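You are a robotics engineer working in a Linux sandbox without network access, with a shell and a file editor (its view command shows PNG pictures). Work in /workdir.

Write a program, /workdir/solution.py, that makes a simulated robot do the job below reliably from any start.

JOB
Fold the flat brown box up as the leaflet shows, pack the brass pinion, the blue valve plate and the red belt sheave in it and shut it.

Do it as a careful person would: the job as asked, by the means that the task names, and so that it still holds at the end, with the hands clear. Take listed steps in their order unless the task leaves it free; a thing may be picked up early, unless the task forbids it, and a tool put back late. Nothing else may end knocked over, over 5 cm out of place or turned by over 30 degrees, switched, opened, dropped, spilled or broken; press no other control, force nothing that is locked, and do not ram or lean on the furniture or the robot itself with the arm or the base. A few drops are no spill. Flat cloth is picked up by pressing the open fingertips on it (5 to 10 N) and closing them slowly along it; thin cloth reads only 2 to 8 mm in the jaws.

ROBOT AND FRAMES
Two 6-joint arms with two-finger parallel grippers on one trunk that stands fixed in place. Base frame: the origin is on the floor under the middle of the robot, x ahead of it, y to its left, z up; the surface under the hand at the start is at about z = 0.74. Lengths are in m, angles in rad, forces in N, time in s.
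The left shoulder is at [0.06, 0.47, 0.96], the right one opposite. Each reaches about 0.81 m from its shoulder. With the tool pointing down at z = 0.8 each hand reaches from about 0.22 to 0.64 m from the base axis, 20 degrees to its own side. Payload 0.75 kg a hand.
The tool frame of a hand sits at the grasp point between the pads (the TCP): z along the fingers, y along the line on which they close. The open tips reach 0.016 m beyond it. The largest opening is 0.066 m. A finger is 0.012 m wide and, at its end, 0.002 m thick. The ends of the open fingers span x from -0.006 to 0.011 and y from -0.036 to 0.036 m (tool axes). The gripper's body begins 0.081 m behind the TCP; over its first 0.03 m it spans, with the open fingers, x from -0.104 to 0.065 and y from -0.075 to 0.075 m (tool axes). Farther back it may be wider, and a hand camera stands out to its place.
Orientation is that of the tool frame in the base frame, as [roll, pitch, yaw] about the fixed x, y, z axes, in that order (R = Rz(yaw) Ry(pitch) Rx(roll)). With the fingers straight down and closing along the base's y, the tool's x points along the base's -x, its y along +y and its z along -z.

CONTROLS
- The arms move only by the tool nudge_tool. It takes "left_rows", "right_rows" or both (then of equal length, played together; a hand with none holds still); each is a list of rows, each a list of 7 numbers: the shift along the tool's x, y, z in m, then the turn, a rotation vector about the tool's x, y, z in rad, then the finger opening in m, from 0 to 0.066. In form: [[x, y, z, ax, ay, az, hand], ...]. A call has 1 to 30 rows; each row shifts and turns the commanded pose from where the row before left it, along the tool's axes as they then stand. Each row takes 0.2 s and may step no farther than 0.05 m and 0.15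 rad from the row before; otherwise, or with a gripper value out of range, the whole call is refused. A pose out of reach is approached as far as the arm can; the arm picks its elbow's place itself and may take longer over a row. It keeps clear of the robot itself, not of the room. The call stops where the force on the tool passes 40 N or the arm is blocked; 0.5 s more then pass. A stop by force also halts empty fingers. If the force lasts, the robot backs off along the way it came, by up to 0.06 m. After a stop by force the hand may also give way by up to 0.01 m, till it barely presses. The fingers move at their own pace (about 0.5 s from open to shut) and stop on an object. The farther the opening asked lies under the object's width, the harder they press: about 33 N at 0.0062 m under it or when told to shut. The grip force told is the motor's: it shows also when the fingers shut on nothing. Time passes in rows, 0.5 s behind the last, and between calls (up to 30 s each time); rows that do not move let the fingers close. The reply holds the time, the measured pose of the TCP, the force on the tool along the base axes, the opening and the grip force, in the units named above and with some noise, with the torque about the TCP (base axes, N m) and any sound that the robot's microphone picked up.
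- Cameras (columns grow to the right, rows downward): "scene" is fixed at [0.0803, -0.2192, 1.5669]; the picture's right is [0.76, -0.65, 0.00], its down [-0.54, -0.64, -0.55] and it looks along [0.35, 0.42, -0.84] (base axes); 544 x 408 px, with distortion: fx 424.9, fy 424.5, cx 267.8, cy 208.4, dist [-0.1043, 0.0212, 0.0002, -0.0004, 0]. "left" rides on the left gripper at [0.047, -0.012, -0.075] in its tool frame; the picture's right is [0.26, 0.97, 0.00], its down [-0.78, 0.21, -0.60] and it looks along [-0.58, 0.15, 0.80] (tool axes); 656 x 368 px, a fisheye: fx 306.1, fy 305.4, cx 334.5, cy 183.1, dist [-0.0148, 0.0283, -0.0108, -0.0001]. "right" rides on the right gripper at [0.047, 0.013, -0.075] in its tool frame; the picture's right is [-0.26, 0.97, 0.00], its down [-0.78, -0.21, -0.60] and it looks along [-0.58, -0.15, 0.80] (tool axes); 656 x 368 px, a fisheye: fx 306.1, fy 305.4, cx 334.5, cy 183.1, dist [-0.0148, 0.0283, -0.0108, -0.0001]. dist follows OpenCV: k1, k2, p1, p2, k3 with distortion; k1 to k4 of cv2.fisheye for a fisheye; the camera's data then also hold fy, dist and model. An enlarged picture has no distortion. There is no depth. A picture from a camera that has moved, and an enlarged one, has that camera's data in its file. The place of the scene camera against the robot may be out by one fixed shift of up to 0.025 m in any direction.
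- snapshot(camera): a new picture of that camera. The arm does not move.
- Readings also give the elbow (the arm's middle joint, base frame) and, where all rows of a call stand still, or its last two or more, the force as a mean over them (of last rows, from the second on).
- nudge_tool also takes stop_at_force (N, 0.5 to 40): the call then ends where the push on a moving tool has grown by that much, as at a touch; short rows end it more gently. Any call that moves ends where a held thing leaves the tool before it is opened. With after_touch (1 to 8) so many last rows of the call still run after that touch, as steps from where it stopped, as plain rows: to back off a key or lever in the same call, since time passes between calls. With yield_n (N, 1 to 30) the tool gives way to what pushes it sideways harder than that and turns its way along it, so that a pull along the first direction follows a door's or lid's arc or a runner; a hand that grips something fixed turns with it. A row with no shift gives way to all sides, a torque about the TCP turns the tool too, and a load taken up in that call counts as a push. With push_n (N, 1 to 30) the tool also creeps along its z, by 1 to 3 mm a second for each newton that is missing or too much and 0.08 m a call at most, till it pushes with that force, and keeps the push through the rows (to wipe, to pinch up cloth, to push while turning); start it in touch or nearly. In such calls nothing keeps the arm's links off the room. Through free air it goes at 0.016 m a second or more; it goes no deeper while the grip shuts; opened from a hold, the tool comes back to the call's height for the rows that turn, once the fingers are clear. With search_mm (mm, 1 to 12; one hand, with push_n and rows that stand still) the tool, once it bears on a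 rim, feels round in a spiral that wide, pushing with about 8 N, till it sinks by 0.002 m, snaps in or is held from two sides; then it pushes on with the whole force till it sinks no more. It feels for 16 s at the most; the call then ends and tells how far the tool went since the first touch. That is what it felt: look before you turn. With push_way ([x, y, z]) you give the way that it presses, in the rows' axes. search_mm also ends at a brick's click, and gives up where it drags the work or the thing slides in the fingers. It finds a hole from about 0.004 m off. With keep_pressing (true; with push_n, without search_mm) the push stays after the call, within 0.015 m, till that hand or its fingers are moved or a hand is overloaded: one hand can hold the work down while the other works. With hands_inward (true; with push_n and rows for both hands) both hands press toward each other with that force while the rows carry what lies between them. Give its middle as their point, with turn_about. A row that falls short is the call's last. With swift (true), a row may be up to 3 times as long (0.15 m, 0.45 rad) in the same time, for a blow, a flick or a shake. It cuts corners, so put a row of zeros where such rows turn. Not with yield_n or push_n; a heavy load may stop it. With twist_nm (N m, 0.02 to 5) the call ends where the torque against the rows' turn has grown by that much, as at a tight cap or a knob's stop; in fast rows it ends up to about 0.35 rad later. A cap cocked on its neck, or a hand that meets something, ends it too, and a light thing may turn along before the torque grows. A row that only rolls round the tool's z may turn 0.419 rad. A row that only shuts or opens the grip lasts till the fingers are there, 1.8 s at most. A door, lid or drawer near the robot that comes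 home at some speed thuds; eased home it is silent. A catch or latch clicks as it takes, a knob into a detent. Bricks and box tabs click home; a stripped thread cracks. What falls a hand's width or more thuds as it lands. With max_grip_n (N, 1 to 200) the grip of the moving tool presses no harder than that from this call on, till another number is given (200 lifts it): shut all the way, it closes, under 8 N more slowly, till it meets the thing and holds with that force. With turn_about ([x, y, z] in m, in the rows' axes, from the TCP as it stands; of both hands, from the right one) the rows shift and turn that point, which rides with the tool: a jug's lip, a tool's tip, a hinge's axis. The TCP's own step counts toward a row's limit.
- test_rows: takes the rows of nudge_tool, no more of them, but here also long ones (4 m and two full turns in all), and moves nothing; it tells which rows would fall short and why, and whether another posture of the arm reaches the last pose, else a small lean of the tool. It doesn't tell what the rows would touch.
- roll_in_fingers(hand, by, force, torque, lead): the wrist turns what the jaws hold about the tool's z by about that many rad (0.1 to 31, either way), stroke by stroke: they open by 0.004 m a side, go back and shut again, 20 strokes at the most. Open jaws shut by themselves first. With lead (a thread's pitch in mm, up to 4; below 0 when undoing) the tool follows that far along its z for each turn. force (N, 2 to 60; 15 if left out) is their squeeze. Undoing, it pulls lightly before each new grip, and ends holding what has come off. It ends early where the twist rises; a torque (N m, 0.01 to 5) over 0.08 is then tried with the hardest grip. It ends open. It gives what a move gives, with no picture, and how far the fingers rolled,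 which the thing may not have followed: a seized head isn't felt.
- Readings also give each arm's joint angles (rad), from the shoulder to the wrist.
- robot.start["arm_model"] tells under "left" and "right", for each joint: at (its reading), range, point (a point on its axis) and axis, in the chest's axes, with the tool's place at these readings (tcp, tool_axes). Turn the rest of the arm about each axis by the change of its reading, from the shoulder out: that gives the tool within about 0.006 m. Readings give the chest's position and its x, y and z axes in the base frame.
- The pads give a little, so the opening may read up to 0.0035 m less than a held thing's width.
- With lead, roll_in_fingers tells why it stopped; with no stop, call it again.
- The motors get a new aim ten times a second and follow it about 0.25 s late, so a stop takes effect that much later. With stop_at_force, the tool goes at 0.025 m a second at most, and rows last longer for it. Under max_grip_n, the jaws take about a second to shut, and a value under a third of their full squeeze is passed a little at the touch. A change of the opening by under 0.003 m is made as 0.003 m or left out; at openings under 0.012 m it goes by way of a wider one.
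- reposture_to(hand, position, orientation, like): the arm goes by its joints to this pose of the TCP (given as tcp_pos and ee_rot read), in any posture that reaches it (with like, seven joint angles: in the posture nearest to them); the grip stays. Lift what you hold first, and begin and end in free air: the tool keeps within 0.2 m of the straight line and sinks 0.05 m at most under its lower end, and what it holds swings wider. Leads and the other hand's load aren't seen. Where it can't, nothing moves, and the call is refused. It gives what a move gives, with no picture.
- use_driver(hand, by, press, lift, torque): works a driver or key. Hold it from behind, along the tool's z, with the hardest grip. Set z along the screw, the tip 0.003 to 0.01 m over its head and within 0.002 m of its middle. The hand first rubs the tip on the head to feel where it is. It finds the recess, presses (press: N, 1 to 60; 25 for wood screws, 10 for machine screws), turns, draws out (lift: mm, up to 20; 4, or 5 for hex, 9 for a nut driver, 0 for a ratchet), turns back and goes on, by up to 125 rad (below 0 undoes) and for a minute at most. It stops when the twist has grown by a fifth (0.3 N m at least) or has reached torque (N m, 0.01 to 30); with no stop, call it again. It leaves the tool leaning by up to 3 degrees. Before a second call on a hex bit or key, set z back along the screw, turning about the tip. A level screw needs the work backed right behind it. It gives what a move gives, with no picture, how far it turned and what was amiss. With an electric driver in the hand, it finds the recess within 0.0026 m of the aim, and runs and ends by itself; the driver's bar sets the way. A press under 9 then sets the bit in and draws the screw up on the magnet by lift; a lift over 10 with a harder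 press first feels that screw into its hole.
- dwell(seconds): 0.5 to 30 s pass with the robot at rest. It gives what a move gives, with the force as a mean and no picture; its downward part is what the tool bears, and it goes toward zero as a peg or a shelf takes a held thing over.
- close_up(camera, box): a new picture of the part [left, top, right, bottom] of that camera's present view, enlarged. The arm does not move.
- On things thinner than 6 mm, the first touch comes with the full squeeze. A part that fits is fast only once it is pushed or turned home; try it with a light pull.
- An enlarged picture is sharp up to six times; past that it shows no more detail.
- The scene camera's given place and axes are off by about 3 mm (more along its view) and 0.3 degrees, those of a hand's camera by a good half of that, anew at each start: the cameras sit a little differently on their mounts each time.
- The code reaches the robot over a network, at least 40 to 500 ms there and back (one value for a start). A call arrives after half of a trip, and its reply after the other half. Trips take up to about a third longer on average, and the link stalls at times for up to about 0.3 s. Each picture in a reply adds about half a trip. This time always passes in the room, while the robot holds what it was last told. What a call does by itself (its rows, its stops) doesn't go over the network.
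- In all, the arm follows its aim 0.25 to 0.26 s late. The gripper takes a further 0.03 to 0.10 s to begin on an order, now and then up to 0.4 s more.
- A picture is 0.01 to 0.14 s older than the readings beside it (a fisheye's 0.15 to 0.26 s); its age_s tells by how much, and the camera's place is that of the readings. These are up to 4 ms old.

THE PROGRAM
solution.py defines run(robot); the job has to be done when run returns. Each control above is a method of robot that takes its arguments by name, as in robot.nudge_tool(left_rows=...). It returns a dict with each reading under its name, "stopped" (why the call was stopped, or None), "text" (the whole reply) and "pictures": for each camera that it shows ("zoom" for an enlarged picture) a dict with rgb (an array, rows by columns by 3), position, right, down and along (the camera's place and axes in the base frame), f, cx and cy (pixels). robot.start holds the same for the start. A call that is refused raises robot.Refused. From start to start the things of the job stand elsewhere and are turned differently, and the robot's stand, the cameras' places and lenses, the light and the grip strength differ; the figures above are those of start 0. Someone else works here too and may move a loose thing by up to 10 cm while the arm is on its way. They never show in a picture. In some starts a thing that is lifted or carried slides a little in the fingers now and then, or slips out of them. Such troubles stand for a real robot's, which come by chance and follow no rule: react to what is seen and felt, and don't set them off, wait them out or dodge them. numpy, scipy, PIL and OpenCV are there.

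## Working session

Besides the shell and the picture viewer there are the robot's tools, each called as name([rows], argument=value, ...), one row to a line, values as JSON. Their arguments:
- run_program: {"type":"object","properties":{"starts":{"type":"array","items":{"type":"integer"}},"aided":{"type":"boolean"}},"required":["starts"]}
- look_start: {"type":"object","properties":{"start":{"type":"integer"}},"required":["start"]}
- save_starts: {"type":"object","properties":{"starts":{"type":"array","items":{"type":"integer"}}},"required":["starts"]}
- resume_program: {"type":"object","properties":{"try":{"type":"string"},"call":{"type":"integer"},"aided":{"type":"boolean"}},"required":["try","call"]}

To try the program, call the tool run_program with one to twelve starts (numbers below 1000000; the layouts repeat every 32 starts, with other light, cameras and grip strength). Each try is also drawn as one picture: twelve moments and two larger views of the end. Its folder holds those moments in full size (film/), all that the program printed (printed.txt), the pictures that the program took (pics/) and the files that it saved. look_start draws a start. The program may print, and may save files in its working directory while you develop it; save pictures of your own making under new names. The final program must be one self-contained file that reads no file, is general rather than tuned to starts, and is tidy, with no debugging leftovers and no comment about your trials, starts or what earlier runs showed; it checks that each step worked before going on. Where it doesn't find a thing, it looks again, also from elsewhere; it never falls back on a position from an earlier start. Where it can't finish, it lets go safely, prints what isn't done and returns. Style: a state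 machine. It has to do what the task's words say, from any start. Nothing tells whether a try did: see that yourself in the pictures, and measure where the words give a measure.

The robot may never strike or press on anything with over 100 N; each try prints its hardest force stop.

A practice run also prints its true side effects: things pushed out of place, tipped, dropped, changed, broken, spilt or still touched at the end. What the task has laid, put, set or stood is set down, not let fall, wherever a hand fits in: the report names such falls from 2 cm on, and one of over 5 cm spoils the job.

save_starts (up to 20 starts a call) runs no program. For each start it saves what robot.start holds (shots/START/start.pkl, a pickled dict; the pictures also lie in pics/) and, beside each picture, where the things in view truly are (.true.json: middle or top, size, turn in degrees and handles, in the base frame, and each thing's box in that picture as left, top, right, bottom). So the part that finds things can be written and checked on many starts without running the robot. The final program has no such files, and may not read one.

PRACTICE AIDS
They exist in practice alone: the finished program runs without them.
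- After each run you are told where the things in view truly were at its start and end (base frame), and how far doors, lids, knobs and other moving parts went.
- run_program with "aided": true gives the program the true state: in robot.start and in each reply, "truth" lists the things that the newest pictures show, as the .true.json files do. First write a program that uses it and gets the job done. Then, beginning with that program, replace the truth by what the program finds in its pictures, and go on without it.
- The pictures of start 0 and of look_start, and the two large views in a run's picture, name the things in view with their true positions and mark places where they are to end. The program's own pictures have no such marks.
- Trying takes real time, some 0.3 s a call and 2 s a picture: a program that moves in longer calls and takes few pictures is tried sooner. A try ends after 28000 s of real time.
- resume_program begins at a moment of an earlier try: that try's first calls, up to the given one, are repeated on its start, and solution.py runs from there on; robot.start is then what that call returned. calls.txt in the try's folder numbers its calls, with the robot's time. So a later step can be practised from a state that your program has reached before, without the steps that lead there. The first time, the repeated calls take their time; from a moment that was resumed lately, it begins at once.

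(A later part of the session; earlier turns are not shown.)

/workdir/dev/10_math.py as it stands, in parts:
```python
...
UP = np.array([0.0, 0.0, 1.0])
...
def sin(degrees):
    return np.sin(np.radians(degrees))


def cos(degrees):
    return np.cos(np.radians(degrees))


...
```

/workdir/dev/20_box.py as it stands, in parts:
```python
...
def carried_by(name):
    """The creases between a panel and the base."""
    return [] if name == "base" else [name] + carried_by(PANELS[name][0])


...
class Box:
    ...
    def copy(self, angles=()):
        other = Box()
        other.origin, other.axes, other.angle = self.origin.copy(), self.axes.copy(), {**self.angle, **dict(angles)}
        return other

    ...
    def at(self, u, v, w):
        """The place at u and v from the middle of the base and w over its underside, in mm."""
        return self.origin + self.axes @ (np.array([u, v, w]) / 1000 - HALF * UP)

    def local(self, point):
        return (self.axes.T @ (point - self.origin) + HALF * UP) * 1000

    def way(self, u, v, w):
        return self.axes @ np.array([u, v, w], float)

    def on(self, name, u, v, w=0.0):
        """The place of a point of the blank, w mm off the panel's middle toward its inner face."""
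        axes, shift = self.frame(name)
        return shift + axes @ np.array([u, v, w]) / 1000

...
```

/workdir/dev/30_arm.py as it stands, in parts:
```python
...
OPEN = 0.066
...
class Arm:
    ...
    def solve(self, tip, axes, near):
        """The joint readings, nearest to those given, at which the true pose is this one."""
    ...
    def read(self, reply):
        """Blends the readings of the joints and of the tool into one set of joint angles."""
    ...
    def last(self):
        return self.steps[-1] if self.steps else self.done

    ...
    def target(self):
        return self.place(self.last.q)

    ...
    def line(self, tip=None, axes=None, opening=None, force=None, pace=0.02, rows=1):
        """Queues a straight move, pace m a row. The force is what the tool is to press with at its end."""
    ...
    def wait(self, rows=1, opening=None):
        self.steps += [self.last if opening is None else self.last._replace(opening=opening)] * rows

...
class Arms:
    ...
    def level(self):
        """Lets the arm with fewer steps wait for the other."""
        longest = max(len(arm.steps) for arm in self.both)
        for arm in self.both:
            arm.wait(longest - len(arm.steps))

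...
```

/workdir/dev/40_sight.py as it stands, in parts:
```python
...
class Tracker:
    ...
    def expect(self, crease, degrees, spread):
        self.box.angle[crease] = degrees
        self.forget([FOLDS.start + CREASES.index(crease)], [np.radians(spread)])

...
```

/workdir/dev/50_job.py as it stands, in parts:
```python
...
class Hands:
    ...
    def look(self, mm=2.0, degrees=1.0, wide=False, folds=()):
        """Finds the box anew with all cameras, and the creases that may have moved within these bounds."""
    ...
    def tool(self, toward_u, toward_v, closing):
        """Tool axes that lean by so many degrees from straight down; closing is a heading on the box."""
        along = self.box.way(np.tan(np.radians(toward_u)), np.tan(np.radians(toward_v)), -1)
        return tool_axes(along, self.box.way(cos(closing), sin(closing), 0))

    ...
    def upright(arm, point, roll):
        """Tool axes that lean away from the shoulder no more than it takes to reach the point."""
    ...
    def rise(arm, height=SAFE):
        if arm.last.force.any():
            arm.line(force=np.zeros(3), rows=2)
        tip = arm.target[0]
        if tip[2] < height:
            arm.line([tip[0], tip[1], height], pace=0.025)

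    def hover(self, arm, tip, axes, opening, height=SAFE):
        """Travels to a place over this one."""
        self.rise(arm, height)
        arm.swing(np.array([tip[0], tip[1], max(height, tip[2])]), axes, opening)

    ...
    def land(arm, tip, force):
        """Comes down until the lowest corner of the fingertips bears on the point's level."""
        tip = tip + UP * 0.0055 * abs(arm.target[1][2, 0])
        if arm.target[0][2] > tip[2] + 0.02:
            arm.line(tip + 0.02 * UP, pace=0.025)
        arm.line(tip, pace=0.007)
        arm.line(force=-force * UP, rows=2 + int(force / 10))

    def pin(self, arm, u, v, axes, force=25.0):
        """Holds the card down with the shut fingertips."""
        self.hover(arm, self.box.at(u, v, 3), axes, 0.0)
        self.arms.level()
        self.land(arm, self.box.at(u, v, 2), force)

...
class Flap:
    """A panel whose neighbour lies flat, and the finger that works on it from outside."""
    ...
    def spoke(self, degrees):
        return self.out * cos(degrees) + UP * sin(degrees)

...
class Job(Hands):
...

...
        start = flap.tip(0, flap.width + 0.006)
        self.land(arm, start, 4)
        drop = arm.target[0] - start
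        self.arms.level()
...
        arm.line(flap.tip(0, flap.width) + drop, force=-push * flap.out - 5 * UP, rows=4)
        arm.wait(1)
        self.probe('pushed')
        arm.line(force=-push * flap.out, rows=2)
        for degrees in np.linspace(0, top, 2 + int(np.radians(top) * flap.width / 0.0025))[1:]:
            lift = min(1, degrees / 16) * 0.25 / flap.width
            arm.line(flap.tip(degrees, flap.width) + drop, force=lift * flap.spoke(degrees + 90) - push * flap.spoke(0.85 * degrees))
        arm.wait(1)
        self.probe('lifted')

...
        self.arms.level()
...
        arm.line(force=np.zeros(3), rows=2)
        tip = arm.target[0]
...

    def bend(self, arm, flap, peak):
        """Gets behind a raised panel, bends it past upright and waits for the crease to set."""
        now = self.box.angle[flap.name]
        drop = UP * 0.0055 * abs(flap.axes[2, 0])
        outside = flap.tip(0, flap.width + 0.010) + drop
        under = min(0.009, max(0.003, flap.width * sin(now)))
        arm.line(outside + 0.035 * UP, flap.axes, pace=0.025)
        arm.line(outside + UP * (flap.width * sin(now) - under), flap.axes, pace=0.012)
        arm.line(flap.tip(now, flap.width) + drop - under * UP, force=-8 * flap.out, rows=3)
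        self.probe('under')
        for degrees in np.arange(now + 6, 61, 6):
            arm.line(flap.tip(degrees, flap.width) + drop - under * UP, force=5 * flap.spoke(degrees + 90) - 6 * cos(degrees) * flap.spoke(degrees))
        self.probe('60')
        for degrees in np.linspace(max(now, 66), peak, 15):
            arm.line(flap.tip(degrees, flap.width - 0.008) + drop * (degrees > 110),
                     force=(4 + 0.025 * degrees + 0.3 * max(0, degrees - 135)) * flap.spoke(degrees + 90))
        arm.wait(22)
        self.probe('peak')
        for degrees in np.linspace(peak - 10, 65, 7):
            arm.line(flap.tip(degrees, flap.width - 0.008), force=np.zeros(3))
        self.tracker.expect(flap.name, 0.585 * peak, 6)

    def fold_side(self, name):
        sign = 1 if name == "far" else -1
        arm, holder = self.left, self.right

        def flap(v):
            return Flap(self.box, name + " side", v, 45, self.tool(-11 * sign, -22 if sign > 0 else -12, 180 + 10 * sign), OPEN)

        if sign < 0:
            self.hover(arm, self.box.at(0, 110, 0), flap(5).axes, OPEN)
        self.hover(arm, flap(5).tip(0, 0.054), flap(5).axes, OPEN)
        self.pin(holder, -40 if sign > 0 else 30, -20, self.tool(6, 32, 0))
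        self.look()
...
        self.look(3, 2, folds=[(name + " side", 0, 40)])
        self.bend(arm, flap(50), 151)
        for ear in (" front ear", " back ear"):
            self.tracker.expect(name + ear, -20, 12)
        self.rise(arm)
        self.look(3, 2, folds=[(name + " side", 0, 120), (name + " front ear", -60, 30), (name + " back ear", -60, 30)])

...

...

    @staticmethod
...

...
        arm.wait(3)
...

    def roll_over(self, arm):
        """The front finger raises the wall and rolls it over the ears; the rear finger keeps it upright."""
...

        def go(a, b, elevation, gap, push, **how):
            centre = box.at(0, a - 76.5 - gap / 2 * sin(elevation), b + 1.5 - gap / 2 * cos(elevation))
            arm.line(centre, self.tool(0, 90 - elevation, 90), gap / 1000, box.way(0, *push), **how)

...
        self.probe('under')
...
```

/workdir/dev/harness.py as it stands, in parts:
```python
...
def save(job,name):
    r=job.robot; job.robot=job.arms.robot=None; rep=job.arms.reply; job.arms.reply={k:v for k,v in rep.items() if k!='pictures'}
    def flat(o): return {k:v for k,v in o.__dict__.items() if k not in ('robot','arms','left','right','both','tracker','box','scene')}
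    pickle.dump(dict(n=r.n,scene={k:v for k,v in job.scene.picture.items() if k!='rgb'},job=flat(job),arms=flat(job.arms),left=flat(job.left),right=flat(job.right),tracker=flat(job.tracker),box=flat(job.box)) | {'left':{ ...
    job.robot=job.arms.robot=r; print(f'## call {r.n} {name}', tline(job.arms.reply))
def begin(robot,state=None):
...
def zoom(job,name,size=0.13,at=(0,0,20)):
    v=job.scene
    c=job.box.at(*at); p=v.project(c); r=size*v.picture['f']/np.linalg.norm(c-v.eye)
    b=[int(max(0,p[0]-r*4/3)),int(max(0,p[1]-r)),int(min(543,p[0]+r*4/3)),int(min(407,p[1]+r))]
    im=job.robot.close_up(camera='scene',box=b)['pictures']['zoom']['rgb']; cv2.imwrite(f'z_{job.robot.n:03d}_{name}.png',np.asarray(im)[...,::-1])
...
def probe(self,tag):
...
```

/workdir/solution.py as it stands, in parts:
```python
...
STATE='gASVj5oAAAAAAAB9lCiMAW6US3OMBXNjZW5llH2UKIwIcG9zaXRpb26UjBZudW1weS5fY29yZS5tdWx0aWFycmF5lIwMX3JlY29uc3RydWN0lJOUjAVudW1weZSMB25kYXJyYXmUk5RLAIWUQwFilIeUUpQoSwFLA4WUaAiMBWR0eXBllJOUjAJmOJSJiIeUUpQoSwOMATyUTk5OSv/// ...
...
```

View /workdir/runs/046_start8/d_138.jpg

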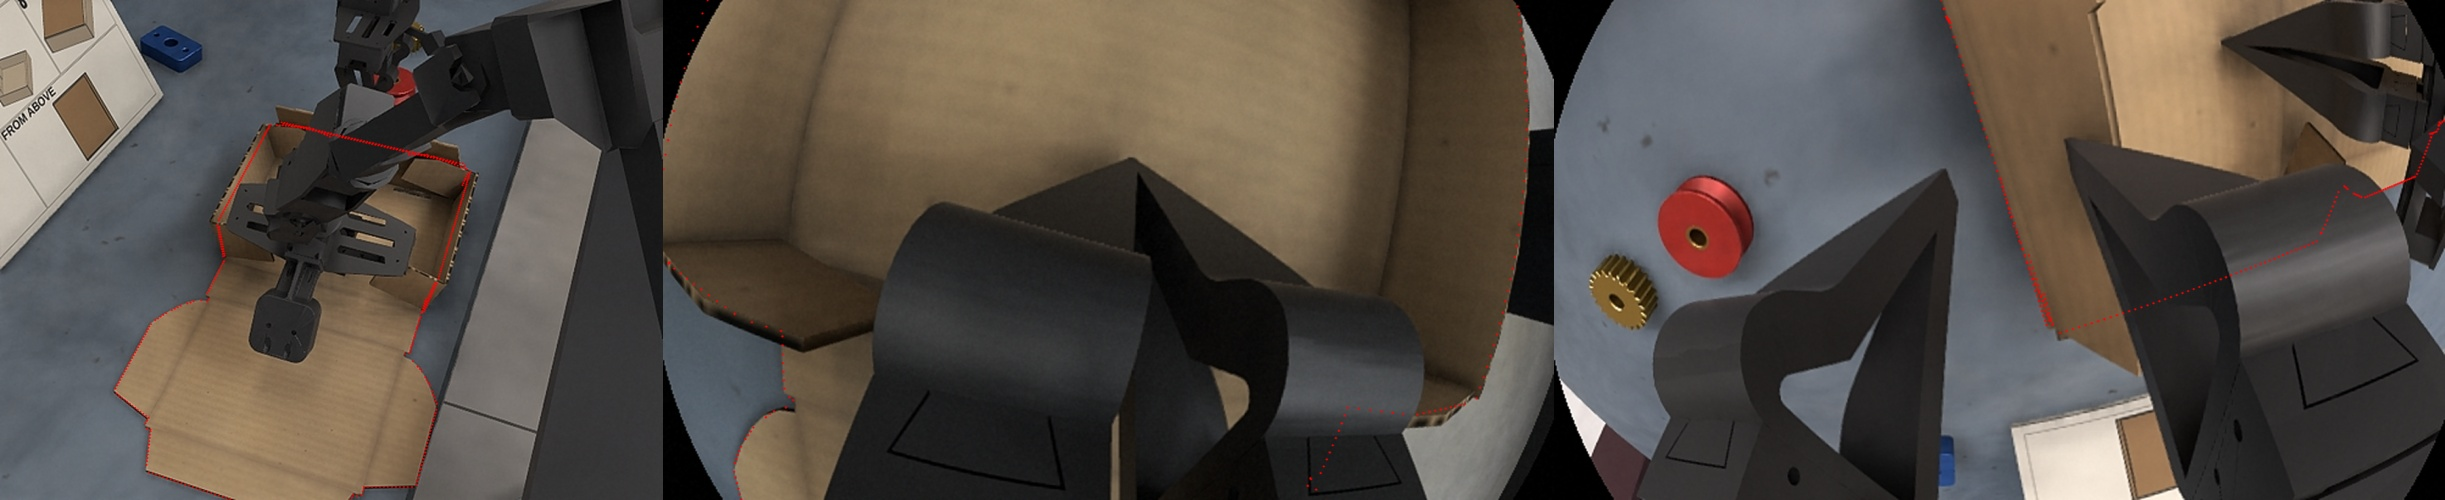

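```bash
cd /workdir; python3 - <<'E'
s=open('dev/50_job.py').read()
a=s.index("    def raise_edge"); b=s.index("    def bend")
s=s[:a]+'''    def raise_edge(self, arm, holder, flap, push, top):
        """Lifts a flat panel's edge by friction."""
        start = flap.tip(0, flap.width + 0.006)
        self.land(arm, start, 4)
        drop = arm.target[0] - start
        self.arms.level()
        holder.line(force=holder.last.force + 0.5 * push * flap.out, rows=4)
        arm.line(flap.tip(0, flap.width) + drop, force=-push * flap.out - 5 * UP, rows=4)
        arm.wait(1)
        self.probe('pushed')
        arm.line(force=-push * flap.out, rows=2)
        for degrees in np.linspace(0, top, 2 + int(np.radians(top) * flap.width / 0.0025))[1:]:
            lift = min(1, degrees / 16) * 0.25 / flap.width
            arm.line(flap.tip(degrees, flap.width) + drop, force=lift * flap.spoke(degrees + 90) - push * flap.spoke(0.85 * degrees))
        arm.wait(1)
        self.probe('lifted')

    def let_down(self, arm, holder, flap):
        """Draws the finger back from a raised edge."""
        self.arms.level()
        holder.line(force=holder.last.force * UP, rows=2)
        arm.line(force=np.zeros(3), rows=2)
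        tip = arm.target[0]
        reach = (flap.tip(0, flap.width + 0.012) - tip) @ flap.out
        arm.line(tip + reach * flap.out + 0.008 * UP, pace=0.015)

'''+s[b:]
s=s.replace("""        self.raise_edge(arm, holder, flap(5), 14)
""","""        self.raise_edge(arm, holder, flap(5), 14, 36)
        self.let_down(arm, holder, flap(5))
        self.tracker.expect(name + " side", 16, 8)
""")
a=s.index("    def roll_over")
s=s[:a]+'''    def front_spot(self, wall, top, inner, radius):
        """Where a point of the inner wall's outer face is at these angles: mm inside the wall's crease and over it."""
        folded = self.box.copy({"front wall": wall, "wall top": top, "inner wall": inner})
        return folded.local(folded.on("inner wall", 0, -128.2 - radius, -1.5))[1:] + (76.5, -1.5)

    @staticmethod
    def front_push(spot, wall, moments):
        """The force at a spot that puts these moments on the wall's foot and on its top."""
        levers = np.array([spot, spot - 45 * np.array([-cos(wall), sin(wall)])]) / 1000
        return np.linalg.solve(levers[:, ::-1] * (1, -1), moments)

    def kink_front(self, arm, holder):
        """Lifts the inner wall's edge and pushes it on, so that the wall top takes a set."""
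        flap = Flap(self.box, "front wall", 0, 96, arm.target[1], OPEN)
        self.raise_edge(arm, holder, flap, 14, 14)
        for top in np.linspace(25, 75, 9):
            a, b = self.front_spot(4, top, 14, np.interp(top, (40, 75), (44.3, 38)))
            push = np.clip(self.front_push(np.array([a, b]), 4, (0.12, 0.27)), -3, 14)
            arm.line(self.box.at(0, a - 76.5, b + 1.5 - np.interp(top, (40, 75), (2, 0))) - flap.finger, force=self.box.way(0, *push))
        arm.wait(3)
        self.probe('kinked')
        self.let_down(arm, holder, flap)
        for crease, angle, spread in (("front wall", 2, 2), ("wall top", 38, 8), ("inner wall", 2, 2)):
            self.tracker.expect(crease, angle, spread)

    def roll_over(self, arm):
        """The front finger raises the wall and rolls it over the ears; the rear finger keeps it upright."""
        box, bent = self.box, self.box.angle["wall top"]

        def go(a, b, elevation, gap, push, **how):
            centre = box.at(0, a - 76.5 - gap / 2 * sin(elevation), b + 1.5 - gap / 2 * cos(elevation))
            arm.line(centre, self.tool(0, 90 - elevation, 90), gap / 1000, box.way(0, *push), **how)

        a, b = self.front_spot(2, bent, 2, 44.3)
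        go(a - 14, b + 5, 58, 0, (0, 0))
        go(a - 10, max(4, b - 13), 58, 0, (0, 0))
        self.probe('under')
        for wall in np.linspace(2, 84, 18):
            top, inner = np.interp(wall, (2, 12), (bent, bent + 20)), np.interp(wall, (2, 12), (2, 9))
            edge, spot = (self.front_spot(wall, top, inner, radius) for radius in (44.3, 31))
            inside = np.interp(wall + top + inner, (70, 100), (0, 1))
            spot = (1 - inside) * (edge + (1, -13)) + inside * spot
            go(*spot, 58, np.interp(wall, (45, 84), (0, 38)), self.front_push(spot, wall, (0.28, 0.2)))
            if 28 < wall < 33 or 58 < wall < 63: self.probe(int(wall))
        self.probe('upright')
        for share in np.linspace(0, 1, 16)[1:]:
            top, inner = np.interp(share, (0, 0.4), (bent + 20, 90)), np.interp(share, (0, 0.3, 1), (9, 15, 90))
            wall, turn = np.interp(share, (0, 0.5), (84, 89)), top + inner
            spot = self.front_spot(wall, top, inner, 29)
            elevation = np.interp(turn, (80, 150), (58, 82))
            go(*spot, elevation, min(38, (spot[0] + 1.5) / sin(elevation)) if turn > 90 else 38, (0, -10 * max(0.3, sin(turn))))
            if round(share * 15) % 2: self.probe(int(turn))
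        arm.wait(4, 0.0)
        self.probe('pinched')
        arm.line(force=np.zeros(3), opening=0.03, rows=3)
        self.rise(arm)
        for crease in carried_by("inner wall"):
            self.tracker.expect(crease, 90, 3)

    def fold_front(self):
        arm, holder = self.right, self.left
        flap = Flap(self.box, "front wall", 0, 96, self.tool(8, 16, 80), OPEN)
        self.hover(arm, flap.tip(0, 0.105), flap.axes, OPEN)
        self.pin(holder, 0, 40, self.tool(0, -32, 180))
        self.look()
        self.kink_front(arm, holder)
        self.look(3, 2, folds=[("wall top", 0, 70)])
        self.roll_over(arm)
        self.look(3, 2)
'''
open('dev/50_job.py','w').write(s)
E
dev/mk runs/044_start8/state_115_hov.pkl <<'E'
PROBE=True
def run(robot):
    j=begin(robot,STATE); arm,holder=j.right,j.left
    try:
        j.kink_front(arm, holder)
        j.look(3, 2, folds=[("wall top", 0, 70)]); save(j,'raised')
        j.roll_over(arm)
        j.look(3, 2)
    finally:
        zoom(j,'front'); save(j,'front')
E
```

```text
(no output)
```

resume_program(try="044_start8", call=115, aided=true)

```text
start 8: the program ran to its end; ended at 263 s after 25 calls; force stops 0; side effects: sb box is still touched; picture: runs/047_start8/film.png
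truly, at the start (base frame, m): flat brown box middle [0.468, 0.15, 0.741], turned 29.0 degrees; brass pinion middle [0.416, -0.27, 0.749], turned 176.0 degrees; flat brown box inside top [0.467, 0.151, 0.743], turned 29.0 degrees; blue valve plate middle [0.653, -0.144, 0.749], turned 161.0 degrees; red belt sheave middle [0.4, -0.167, 0.749], turned -12.0 degrees; flat brown box left front ear middle [0.418, 0.005, 0.741], turned to -0.0 degrees (shut 90.0, open 0.0); flat brown box left side middle [0.368, 0.094, 0.741], turned to 0.0 degrees (shut 90.0, open 0.0); flat brown box left back ear middle [0.32, 0.18, 0.741], turned to 0.0 degrees (shut 90.0, open 0.0); flat brown box back wall middle [0.419, 0.236, 0.741], turned to -0.0 degrees (shut 90.0, open 0.0); flat brown box inner wall middle [0.542, 0.018, 0.741], turned to 0.0 degrees (shut 90.0, open 0.0); flat brown box left lid wing middle [0.281, 0.27, 0.741], turned to 0.0 degrees (shut 90.0, open 0.0); flat brown box wall top middle [0.529, 0.041, 0.741], turned to -0.0 degrees (shut 90.0, open 0.0); flat brown box front wall middle [0.517, 0.063, 0.741], turned to -0.0 degrees (shut 90.0, open 0.0); flat brown box lid middle [0.373, 0.318, 0.741], turned to 0.0 degrees (shut 90.0, open 0.0); flat brown box right side middle [0.567, 0.206, 0.741], turned to 0.0 degrees (shut 90.0, open 0.0); flat brown box right back ear middle [0.519, 0.292, 0.741], turned to 0.0 degrees (shut 90.0, open 0.0)
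truly, at the end (base frame, m): flat brown box middle [0.384, 0.051, 0.741], turned 2.0 degrees; brass pinion middle [0.416, -0.27, 0.749], turned 176.0 degrees; flat brown box inside top [0.384, 0.052, 0.743], turned 2.0 degrees; blue valve plate middle [0.653, -0.144, 0.749], turned 161.0 degrees; red belt sheave middle [0.4, -0.172, 0.749], turned -9.0 degrees; flat brown box back wall middle [0.38, 0.15, 0.742], turned to 0.0 degrees (shut 90.0, open 0.0); flat brown box left back ear middle [0.311, 0.123, 0.768], turned to 86.3 degrees (shut 90.0, open 0.0); flat brown box right back ear middle [0.45, 0.129, 0.767], turned to 84.1 degrees (shut 90.0, open 0.0); flat brown box right front ear middle [0.454, -0.023, 0.768], turned to 83.4 degrees (shut 90.0, open 0.0); flat brown box front wall middle [0.388, -0.048, 0.742], turned to 0.1 degrees (shut 90.0, open 0.0); flat brown box left front ear middle [0.321, -0.026, 0.768], turned to 88.8 degrees (shut 90.0, open 0.0); flat brown box inner wall middle [0.39, -0.092, 0.759], turned to 40.9 degrees (shut 90.0, open 0.0); flat brown box wall top middle [0.389, -0.074, 0.742], turned to 8.3 degrees (shut 90.0, open 0.0); flat brown box left side middle [0.289, 0.047, 0.764], turned to 81.3 degrees (shut 90.0, open 0.0); flat brown box right side middle [0.479, 0.055, 0.764], turned to 82.0 degrees (shut 90.0, open 0.0); flat brown box lid middle [0.376, 0.244, 0.742], turned to -0.0 degrees (shut 90.0, open 0.0)
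truly, parts that move: flat brown box left front ear turns from 90 (shut) to 0 (open) degrees: -0 at the start, -0 to 88.8 on the way, 88.8 at the end; flat brown box left side turns from 90 (shut) to 0 (open) degrees: 0 at the start, 0 to 81.3 on the way, 81.3 at the end; flat brown box left back ear turns from 90 (shut) to 0 (open) degrees: 0 at the start, 0 to 86.3 on the way, 86.3 at the end; flat brown box back wall turns from 90 (shut) to 0 (open) degrees: -0 at the start, -0 to -0 on the way, 0 at the end; flat brown box inner wall turns from 90 (shut) to 0 (open) degrees: 0 at the start, 0 to 80.8 on the way, 40.9 at the end; flat brown box left lid wing turns from 90 (shut) to 0 (open) degrees: 0 at the start, 0 to 0 on the way, 0 at the end; flat brown box wall top turns from 90 (shut) to 0 (open) degrees: -0 at the start, -0.1 to 23.7 on the way, 8.3 at the end; flat brown box front wall turns from 90 (shut) to 0 (open) degrees: -0 at the start, -0 to 3 on the way, 0.1 at the end
pushed t=227 fS=82 nS=81 fFE=83 nFE=89 fBE=84 nBE=86 @=[0.384, 0.05]2 | r [   3.2 -141.4   10.1] e[-1.5 -0.1 -0. ] F[ -7 -24  10] g66.0 
lifted t=231 FW=2 WT=12 IW=12 | r [   3.  -136.8   32.1] e[-1.7  2.  -1.2] F[ -4 -17  -1] g66.0 
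kinked t=234 FW=3 WT=24 IW=81 | r [  2.6 -85.7  58.1] e[-2.1  5.2 -0.7] F[ -5 -11   4] g66.0 
   scan WT best 42.0 [-4104, -3919, -3618, -3134, -2522, -1807, -939, 0, -1089, -2416, -3726, -4905]
look 122 [358, 63, 106] t=236 d[2 1] dy0.4 @[0.384, 0.051]2 WT=9/45 IW=41/3
## call 122 raised t=236 [0.384, 0.051, 0.741] y2.0 t0 fS=82 nS=81 fFE=83 nFE=89 fBE=84 nBE=86 FW=1 WT=9 IW=41
under t=240 FW=1 WT=9 IW=41 @=[0.384, 0.051]2 | r [   1.1 -166.5   28.6] e[ 1.1 -0.1  1.4] F[-5 -2  3] g0.0 
30 t=243 FW=0 WT=8 | r [ -8.4 -98.2  62.6] e[-8.4  9.9  0.9] F[-6 -6  1] g0.0 
59 t=245  | r [ -6.9 -76.2  61.2] e[-6.9  5.  -4.4] F[-5 -6  2] g15.0 
upright t=246  | r [ -4.6 -63.   45. ] e[-4.6  0.5 -7.9] F[-5 -6  3] g38.0 
79 t=248  | r [ -5.6 -71.6  30.7] e[ -5.6  -8.3 -18. ] F[0 2 2] g38.0 
90 t=249  | r [ -6.  -69.5  25.8] e[ -6.   -8.4 -16.8] F[-7 -8  2] g38.0 
104 t=250  | r [ -5.4 -70.3  18.8] e[ -5.4  -9.7 -16.5] F[-7 -7  2] g38.0 
122 t=251  | r [ -4.  -69.2  13.2] e[ -4.   -7.5 -14.4] F[-7 -7  2] g35.0 
137 t=253  | r [ -2.8 -70.   11.6] e[ -2.8  -6.3 -12. ] F[-4 -4  1] g29.3 
151 t=254  | r [ -1.6 -71.4  11.8] e[-1.6 -4.9 -8.7] F[-7 -9  2] g23.2 
165 t=256  | r [ -2.4 -72.1   9.7] e[-2.4 -2.3 -8.2] F[ 9 10 -4] g16.5 
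180 t=257  | r [ -2.8 -75.2   9.4] e[-2.8 -2.  -7.6] F[ 8 10 -4] g9.5 
pinched t=259  | r [ -2.5 -76.5   8.4] e[-2.5 -3.2 -8.6] F[ 8  9 -4] g0.0 
look 139 [341, 63, 38] t=261 d[1 1] dy0.5 @[0.384, 0.051]2 nFE=89/84 FW=0/92 WT=8/90(3) IW=41/90(3)
## call 140 front t=261 [0.384, 0.051, 0.741] y2.0 t0 fS=82 nS=81 fFE=83 nFE=89 fBE=84 nBE=86 WT=8 IW=41
```

```bash
cd /workdir; python3 - <<'E'
s=open('dev/50_job.py').read()
a=s.index("        a, b = self.front_spot(2, bent, 2, 44.3)"); b=s.index("        arm.wait(4, 0.0)")
s=s[:a]+'''        a, b = self.front_spot(2, bent, 2, 44.3)
        go(a - 14, b + 5, 58, 0, (0, 0))
        go(a - 10, max(4, b - 18), 58, 0, (0, 0))
        go(a + 2, max(4, b - 18), 58, 0, (3, 0), rows=2)
        self.probe('under')
        for wall in np.r_[3:10:2, np.linspace(12, 84, 16)]:
            top, inner = np.interp(wall, (2, 12), (bent, bent + 15)), np.interp(wall, (2, 12), (2, 9))
            edge, spot = (self.front_spot(wall, top, inner, radius) for radius in (44.3, 28))
            inside = np.interp(wall + top + inner, (70, 100), (0, 1))
            spot = (1 - inside) * (edge + (2, -18)) + inside * spot
            go(*spot, 58, np.interp(wall, (45, 84), (0, 48)), self.front_push(spot, wall, (0.28, 0.16)))
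            if wall == 12 or 28 < wall < 33 or 58 < wall < 63: self.probe(int(wall))
        self.probe('upright')
        for turn in np.linspace(bent + 24, 180, 16)[1:]:
            wall, top = np.interp(turn, (70, 120), (84, 89)), min(90, turn - 15)
            spot = self.front_spot(wall, top, turn - top, 29)
            elevation, rear = np.interp(turn, (80, 150), (58, 87)), np.interp(turn, (90, 130), (-10, -1.5))
            go(*spot, elevation, (spot[0] - rear) / sin(elevation), (0, -10 * max(0.3, sin(turn))))
            self.probe(int(turn))
'''+s[b:]
open('dev/50_job.py','w').write(s)
E
dev/mk runs/047_start8/state_122_raised.pkl <<'E'
PROBE=True
def run(robot):
    j=begin(robot,STATE); arm,holder=j.right,j.left
    try:
        j.roll_over(arm)
        j.look(3, 2)
    finally:
        zoom(j,'front'); save(j,'front')
E
```

```text
(no output)
```

resume_program(try="047_start8", call=122, aided=true)

```text
start 8: the program ran to its end; ended at 272 s after 26 calls; force stops 0; side effects: sb box is still touched; picture: runs/048_start8/film.png
truly, at the start (base frame, m): flat brown box middle [0.468, 0.15, 0.741], turned 29.0 degrees; brass pinion middle [0.416, -0.27, 0.749], turned 176.0 degrees; flat brown box inside top [0.467, 0.151, 0.743], turned 29.0 degrees; blue valve plate middle [0.653, -0.144, 0.749], turned 161.0 degrees; red belt sheave middle [0.4, -0.167, 0.749], turned -12.0 degrees; flat brown box left front ear middle [0.418, 0.005, 0.741], turned to -0.0 degrees (shut 90.0, open 0.0); flat brown box left side middle [0.368, 0.094, 0.741], turned to 0.0 degrees (shut 90.0, open 0.0); flat brown box left back ear middle [0.32, 0.18, 0.741], turned to 0.0 degrees (shut 90.0, open 0.0); flat brown box back wall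 middle [0.419, 0.236, 0.741], turned to -0.0 degrees (shut 90.0, open 0.0); flat brown box inner wall middle [0.542, 0.018, 0.741], turned to 0.0 degrees (shut 90.0, open 0.0); flat brown box left lid wing middle [0.281, 0.27, 0.741], turned to 0.0 degrees (shut 90.0, open 0.0); flat brown box wall top middle [0.529, 0.041, 0.741], turned to -0.0 degrees (shut 90.0, open 0.0); flat brown box front wall middle [0.517, 0.063, 0.741], turned to -0.0 degrees (shut 90.0, open 0.0); flat brown box lid middle [0.373, 0.318, 0.741], turned to 0.0 degrees (shut 90.0, open 0.0); flat brown box right side middle [0.567, 0.206, 0.741], turned to 0.0 degrees (shut 90.0, open 0.0); flat brown box right back ear middle [0.519, 0.292, 0.741], turned to 0.0 degrees (shut 90.0, open 0.0)
truly, at the end (base frame, m): flat brown box middle [0.384, 0.051, 0.741], turned 2.0 degrees; brass pinion middle [0.416, -0.27, 0.749], turned 176.0 degrees; flat brown box inside top [0.384, 0.053, 0.743], turned 2.0 degrees; blue valve plate middle [0.653, -0.144, 0.749], turned 161.0 degrees; red belt sheave middle [0.4, -0.172, 0.749], turned -9.0 degrees; flat brown box back wall middle [0.38, 0.15, 0.742], turned to 0.0 degrees (shut 90.0, open 0.0); flat brown box left back ear middle [0.311, 0.123, 0.768], turned to 86.3 degrees (shut 90.0, open 0.0); flat brown box right back ear middle [0.45, 0.129, 0.767], turned to 84.1 degrees (shut 90.0, open 0.0); flat brown box right front ear middle [0.454, -0.023, 0.768], turned to 83.4 degrees (shut 90.0, open 0.0); flat brown box front wall middle [0.388, -0.048, 0.742], turned to 0.0 degrees (shut 90.0, open 0.0); flat brown box left front ear middle [0.32, -0.026, 0.768], turned to 88.8 degrees (shut 90.0, open 0.0); flat brown box inner wall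 middle [0.39, -0.092, 0.759], turned to 40.9 degrees (shut 90.0, open 0.0); flat brown box wall top middle [0.389, -0.074, 0.742], turned to 8.3 degrees (shut 90.0, open 0.0); flat brown box left side middle [0.289, 0.047, 0.764], turned to 81.3 degrees (shut 90.0, open 0.0); flat brown box right side middle [0.479, 0.055, 0.764], turned to 82.0 degrees (shut 90.0, open 0.0); flat brown box lid middle [0.376, 0.244, 0.742], turned to -0.0 degrees (shut 90.0, open 0.0)
truly, parts that move: flat brown box left front ear turns from 90 (shut) to 0 (open) degrees: -0 at the start, -0 to 88.8 on the way, 88.8 at the end; flat brown box left side turns from 90 (shut) to 0 (open) degrees: 0 at the start, 0 to 81.3 on the way, 81.3 at the end; flat brown box left back ear turns from 90 (shut) to 0 (open) degrees: 0 at the start, 0 to 86.3 on the way, 86.3 at the end; flat brown box back wall turns from 90 (shut) to 0 (open) degrees: -0 at the start, -0 to -0 on the way, 0 at the end; flat brown box inner wall turns from 90 (shut) to 0 (open) degrees: 0 at the start, 0 to 80.8 on the way, 40.9 at the end; flat brown box left lid wing turns from 90 (shut) to 0 (open) degrees: 0 at the start, 0 to 0 on the way, 0 at the end; flat brown box wall top turns from 90 (shut) to 0 (open) degrees: -0 at the start, -0.1 to 23.7 on the way, 8.3 at the end; flat brown box front wall turns from 90 (shut) to 0 (open) degrees: -0 at the start, -0 to 12.5 on the way, 0 at the end
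under t=241 fS=82 nS=81 fFE=83 nFE=89 fBE=84 nBE=86 WT=10 IW=47 @=[0.384, 0.051]2 | r [  -0.7 -151.1   23.5] e[-0.7  3.4  1.3] F[-6 -7  3] g0.0 
12 t=242 FW=12 WT=17 IW=66 | r [  -0.5 -126.1   44.8] e[-0.5  3.   1.5] F[-1 -4 -5] g0.0 
31 t=244 FW=0 WT=8 IW=41 | r [  -4.1 -102.8   63.8] e[-4.1  8.8  4.5] F[-1 -2 -3] g0.0 
60 t=246  | r [ -5.5 -81.8  63.1] e[-5.5  5.4 -1.1] F[-6 -7  2] g18.5 
upright t=248  | r [ -4.7 -69.4  47. ] e[-4.7  2.6 -4.7] F[-6 -7  3] g48.5 
76 t=249  | r [ -6.7 -73.4  33.8] e[ -6.7  -5.9 -15.4] F[-7 -5  2] g45.5 
83 t=250  | r [ -4.5 -76.   28.2] e[ -4.5  -9.8 -16.3] F[-6 -6  2] g45.5 
90 t=251  | r [ -5.4 -74.3  24.4] e[ -5.4  -9.  -16.2] F[-6 -7  2] g45.5 
98 t=252  | r [ -6.4 -71.9  20.3] e[ -6.4  -7.9 -16.8] F[-6 -6  2] g45.5 
105 t=254  | r [ -6.  -71.4  16.8] e[ -6.   -8.2 -16.9] F[-7 -8  3] g42.5 
113 t=255  | r [ -5.5 -71.3  15.4] e[ -5.5  -8.7 -15.8] F[-6 -8  2] g39.5 
120 t=256  | r [ -4.  -71.1  14.2] e[ -4.   -8.8 -14.6] F[-7 -8  2] g36.5 
128 t=257  | r [ -3.3 -69.9  13.7] e[ -3.3  -7.4 -13.2] F[-7 -8  3] g32.5 
135 t=259  | r [ -2.  -70.6  12.7] e[ -2.   -7.2 -12.3] F[-8 -9  2] g29.5 
142 t=260  | r [ -2.  -70.1  13. ] e[ -2.   -5.4 -10.3] F[-8 -9  3] g26.5 
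150 t=261  | r [ -1.1 -71.2  13.6] e[-1.1 -4.9 -8.2] F[-8 -9  1] g23.5 
157 t=262  | r [ -0.5 -70.6  14.9] e[-0.5 -2.7 -5.1] F[ 6  9 -3] g20.5 
165 t=263  | r [ -0.9 -71.5  12.6] e[-0.9 -1.9 -6.1] F[ 8 10 -3] g16.5 
172 t=264  | r [ -1.1 -73.6  10. ] e[-1.1 -2.1 -7.8] F[ 9 12 -4] g13.5 
180 t=265  | r [ -0.5 -76.1   9.3] e[-0.5 -2.8 -8.1] F[ 8 12 -4] g8.8 
pinched t=267  | r [ -0.4 -76.4   9.2] e[-0.4 -3.1 -8.2] F[ 7  8 -4] g0.0 
look 147 [341, 67, 42] t=269 d[1 1] dy0.5 @[0.384, 0.051]2 nFE=89/84 FW=0/92 WT=8/90(3) IW=41/90(3)
## call 148 front t=269 [0.384, 0.051, 0.741] y2.0 t0 fS=82 nS=81 fFE=83 nFE=89 fBE=84 nBE=86 WT=8 IW=41
```

```bash
cd /workdir; python3 - <<'E'
s=open('dev/50_job.py').read()
s=s.replace("""        for top in np.linspace(25, 75, 9):
            a, b = self.front_spot(4, top, 14, np.interp(top, (40, 75), (44.3, 38)))
            push = np.clip(self.front_push(np.array([a, b]), 4, (0.12, 0.27)), -3, 14)
            arm.line(self.box.at(0, a - 76.5, b + 1.5 - np.interp(top, (40, 75), (2, 0))) - flap.finger, force=self.box.way(0, *push))
""","""        for top in np.linspace(18, 42, 6):
            a, b = self.front_spot(4, top, 14, 44.3)
            push = np.interp(top, (18, 42), (12, 6))
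            arm.line(self.box.at(0, a - 76.5, b - 0.5) - flap.finger, force=self.box.way(0, push, -0.2 * push))
""")
s=s.replace('("wall top", 38, 8)','("wall top", 20, 8)')
a=s.index("        a, b = self.front_spot(2, bent, 2, 44.3)"); b=s.index("        arm.wait(4, 0.0)")
s=s[:a]+'''        a, b = self.front_spot(2, bent, 2, 44.3)
        go(a - 14, b + 15, 58, 0, (0, 0))
        go(a - 10, max(4, b - 16), 58, 0, (0, 0))
        go(a + 1, max(4, b - 16), 58, 0, (4, 0), rows=3)
        self.probe('under')
        for wall in np.r_[3:10:2, np.linspace(12, 88, 16)]:
            top, inner = np.interp(wall, (2, 12), (bent, bent + 14)), np.interp(wall, (2, 12), (2, 9))
            edge, spot = (self.front_spot(wall, top, inner, radius) for radius in (44.3, 29))
            inside = np.interp(wall + top + inner, (70, 100), (0, 1))
            spot = (1 - inside) * (edge + (1, -16)) + inside * spot
            tilt = max(70, wall + top + inner)
            go(*spot, 58, np.interp(wall, (45, 88), (0, 44)), 4.5 * np.array([sin(tilt), cos(tilt)]))
            if wall == 12 or 28 < wall < 33 or 58 < wall < 63: self.probe(int(wall))
        self.probe('upright')
        for turn in np.linspace(bent + 23, 180, 19)[1:]:
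            wall, top = 89, min(90, turn - 12)
            spot = self.front_spot(wall, top, turn - top, 30)
            elevation, rear = np.interp(turn, (80, 150), (58, 87)), np.interp(turn, (90, 130), (-10, -1.5))
            push = np.interp(turn, (45, 80), (1.5, 0)), -9 * max(0.3, sin(max(turn, 90)))
            go(*spot, elevation, (spot[0] - rear) / sin(elevation), push)
            self.probe(int(turn))
'''+s[b:]
open('dev/50_job.py','w').write(s)
E
dev/mk runs/044_start8/state_115_hov.pkl <<'E'
PROBE=True
def run(robot):
    j=begin(robot,STATE); arm,holder=j.right,j.left
    try:
        j.kink_front(arm, holder)
        j.look(3, 2, folds=[("wall top", 0, 70)]); save(j,'raised')
        j.roll_over(arm)
        j.look(3, 2)
    finally:
        zoom(j,'front'); save(j,'front')
E
```

```text
(no output)
```

resume_program(try="044_start8", call=115, aided=true)

```text
start 8: the program crashed; ended at 267 s after 27 calls; force stops 0; side effects: sb box is still touched; sb box front is still touched; sb box inner is still touched; picture: runs/049_start8/film.png
truly, at the start (base frame, m): flat brown box middle [0.468, 0.15, 0.741], turned 29.0 degrees; brass pinion middle [0.416, -0.27, 0.749], turned 176.0 degrees; flat brown box inside top [0.467, 0.151, 0.743], turned 29.0 degrees; blue valve plate middle [0.653, -0.144, 0.749], turned 161.0 degrees; red belt sheave middle [0.4, -0.167, 0.749], turned -12.0 degrees; flat brown box left front ear middle [0.418, 0.005, 0.741], turned to -0.0 degrees (shut 90.0, open 0.0); flat brown box left side middle [0.368, 0.094, 0.741], turned to 0.0 degrees (shut 90.0, open 0.0); flat brown box left back ear middle [0.32, 0.18, 0.741], turned to 0.0 degrees (shut 90.0, open 0.0); flat brown box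 back wall middle [0.419, 0.236, 0.741], turned to -0.0 degrees (shut 90.0, open 0.0); flat brown box inner wall middle [0.542, 0.018, 0.741], turned to 0.0 degrees (shut 90.0, open 0.0); flat brown box left lid wing middle [0.281, 0.27, 0.741], turned to 0.0 degrees (shut 90.0, open 0.0); flat brown box wall top middle [0.529, 0.041, 0.741], turned to -0.0 degrees (shut 90.0, open 0.0); flat brown box front wall middle [0.517, 0.063, 0.741], turned to -0.0 degrees (shut 90.0, open 0.0); flat brown box lid middle [0.373, 0.318, 0.741], turned to 0.0 degrees (shut 90.0, open 0.0); flat brown box right side middle [0.567, 0.206, 0.741], turned to 0.0 degrees (shut 90.0, open 0.0); flat brown box right back ear middle [0.519, 0.292, 0.741], turned to 0.0 degrees (shut 90.0, open 0.0)
truly, at the end (base frame, m): flat brown box middle [0.385, 0.052, 0.741], turned 3.0 degrees; brass pinion middle [0.416, -0.27, 0.749], turned 176.0 degrees; flat brown box inside top [0.385, 0.054, 0.743], turned 3.0 degrees; blue valve plate middle [0.653, -0.144, 0.749], turned 161.0 degrees; red belt sheave middle [0.4, -0.172, 0.749], turned -9.0 degrees; flat brown box wall top middle [0.388, -0.021, 0.786], turned to 98.0 degrees (shut 90.0, open 0.0); flat brown box inner wall middle [0.388, -0.005, 0.767], turned to 47.4 degrees (shut 90.0, open 0.0); flat brown box front wall middle [0.388, -0.024, 0.764], turned to 90.6 degrees (shut 90.0, open 0.0); flat brown box back wall middle [0.38, 0.151, 0.742], turned to 0.0 degrees (shut 90.0, open 0.0); flat brown box right front ear middle [0.451, -0.017, 0.763], turned to 91.7 degrees (shut 90.0, open 0.0); flat brown box left front ear middle [0.326, -0.023, 0.764], turned to 91.9 degrees (shut 90.0, open 0.0); flat brown box left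 back ear middle [0.315, 0.123, 0.764], turned to 86.3 degrees (shut 90.0, open 0.0); flat brown box right back ear middle [0.447, 0.131, 0.763], turned to 84.1 degrees (shut 90.0, open 0.0); flat brown box left side middle [0.294, 0.048, 0.764], turned to 90.7 degrees (shut 90.0, open 0.0); flat brown box right side middle [0.476, 0.056, 0.764], turned to 91.2 degrees (shut 90.0, open 0.0); flat brown box lid middle [0.376, 0.245, 0.742], turned to -0.0 degrees (shut 90.0, open 0.0)
truly, parts that move: flat brown box left front ear turns from 90 (shut) to 0 (open) degrees: -0 at the start, -0 to 110.9 on the way, 91.9 at the end; flat brown box left side turns from 90 (shut) to 0 (open) degrees: 0 at the start, 0 to 91.8 on the way, 90.7 at the end; flat brown box left back ear turns from 90 (shut) to 0 (open) degrees: 0 at the start, 0 to 86.3 on the way, 86.3 at the end; flat brown box back wall turns from 90 (shut) to 0 (open) degrees: -0 at the start, -0 to -0 on the way, 0 at the end; flat brown box inner wall turns from 90 (shut) to 0 (open) degrees: 0 at the start, -1.3 to 47.4 on the way, 47.4 at the end; flat brown box left lid wing turns from 90 (shut) to 0 (open) degrees: 0 at the start, 0 to 0 on the way, 0 at the end; flat brown box wall top turns from 90 (shut) to 0 (open) degrees: -0 at the start, -0.1 to 98 on the way, 98 at the end; flat brown box front wall turns from 90 (shut) to 0 (open) degrees: -0 at the start, -0 to 92.8 on the way, 90.6 at the end
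 fFE=89 FW=85 WT=35 IW=8 | r [ -2.7 -76.9  68.7] e[-2.7  4.9  1.4] F[-5 -8  3] g44.5 
38 t=249 fFE=94 nFE=94 FW=91 WT=34 IW=7 | r [ -3.7 -76.4  58. ] e[-3.7 -4.6 -9.9] F[-6 -7  4] g34.5 
47 t=250 fFE=99 nFE=98 FW=92 WT=41 IW=8 | r [ -3.8 -74.   54.5] e[-3.8 -4.3 -8.8] F[-4 -6  7] g39.5 
55 t=252 fFE=106 nFE=104 WT=47 IW=10 | r [ -4.  -72.   50.6] e[-4.  -4.2 -7.8] F[-6 -7  7] g43.7 
63 t=253 fFE=108 nFE=107 FW=93 WT=59 | r [ -3.9 -70.7  44.5] e[-3.9 -4.4 -8.6] F[-4 -5  7] g47.8 
72 t=255 nS=82 fFE=110 nFE=108 WT=61 IW=13 @=[0.385, 0.052]3 | r [ -3.8 -69.9  41.8] e[-3.8 -4.8 -5.8] F[ -8 -11  13] g50.8 
80 t=256 fS=83 nS=83 fFE=111 nFE=110 FW=92 WT=64 IW=14 | r [ -2.6 -69.6  39.1] e[-2.6 -5.4 -3.1] F[-5 -9 12] g53.2 
88 t=257 fS=84 nS=84 WT=66 IW=16 | r [ -2.4 -69.6  38.9] e[-2.4 -5.9  0.4] F[-11 -15  18] g53.2 
97 t=258 fS=85 nS=85 fFE=112 WT=67 IW=21 | r [ -0.2 -65.5  39.2] e[-0.2 -2.7  4. ] F[ -9 -13  18] g49.3 
105 t=260 fS=89 nS=89 fFE=111 nFE=111 WT=76 IW=20 | r [  0.7 -62.7  36.2] e[ 0.7 -0.5  3.8] F[ -8 -11  17] g45.7 
113 t=261 fS=91 nS=92 fFE=94 nFE=107 FW=91 WT=83 IW=21 | r [  0.8 -61.1  33.5] e[0.8 0.8 3.4] F[-6 -7 14] g41.0 
121 t=262 fFE=95 IW=22 | r [  1.1 -59.6  34.7] e[1.1 2.3 6.9] F[-6 -8 15] g37.5 
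130 t=263 fFE=96 nFE=106 WT=82 IW=25 | r [  0.9 -59.4  35.1] e[0.9 2.8 9.4] F[-7 -9 15] g36.0 
138 t=265 fFE=95 nFE=103 WT=74 IW=45 | r [  1.2 -61.1  33. ] e[1.2 2.5 9.5] F[-4 -6 16] g32.0 
## call 142 front t=266 [0.385, 0.052, 0.741] y3.0 t0 fS=91 nS=91 fFE=92 nFE=92 fBE=84 nBE=86 FW=91 WT=98 IW=47
Traceback (most recent call last):
  File "solution.py", line 1118, in run
    j.roll_over(arm)
    ~~~~~~~~~~~^^^^^
  File "solution.py", line 984, in roll_over
    self.probe(int(turn))
    ~~~~~~~~~~^^^^^^^^^^^
  File "solution.py", line 1095, in probe
    if PROBE and (PROBE is True or tag in PROBE): self.arms.play(); rep(self,tag,*([a for a in self.arms.both if a.done.force[2]>-17] or self.arms.both))
                                                  ~~~~~~~~~~~~~~^^
  File "solution.py", line 375, in play
    raise Trouble(f"a move was cut short: {self.reply['stopped'] or text[-200:]}")
<run_path>.Trouble: a move was cut short: stopped in row 1 (right hand): the held thing left the tool; the commanded pose is now the measured one
```

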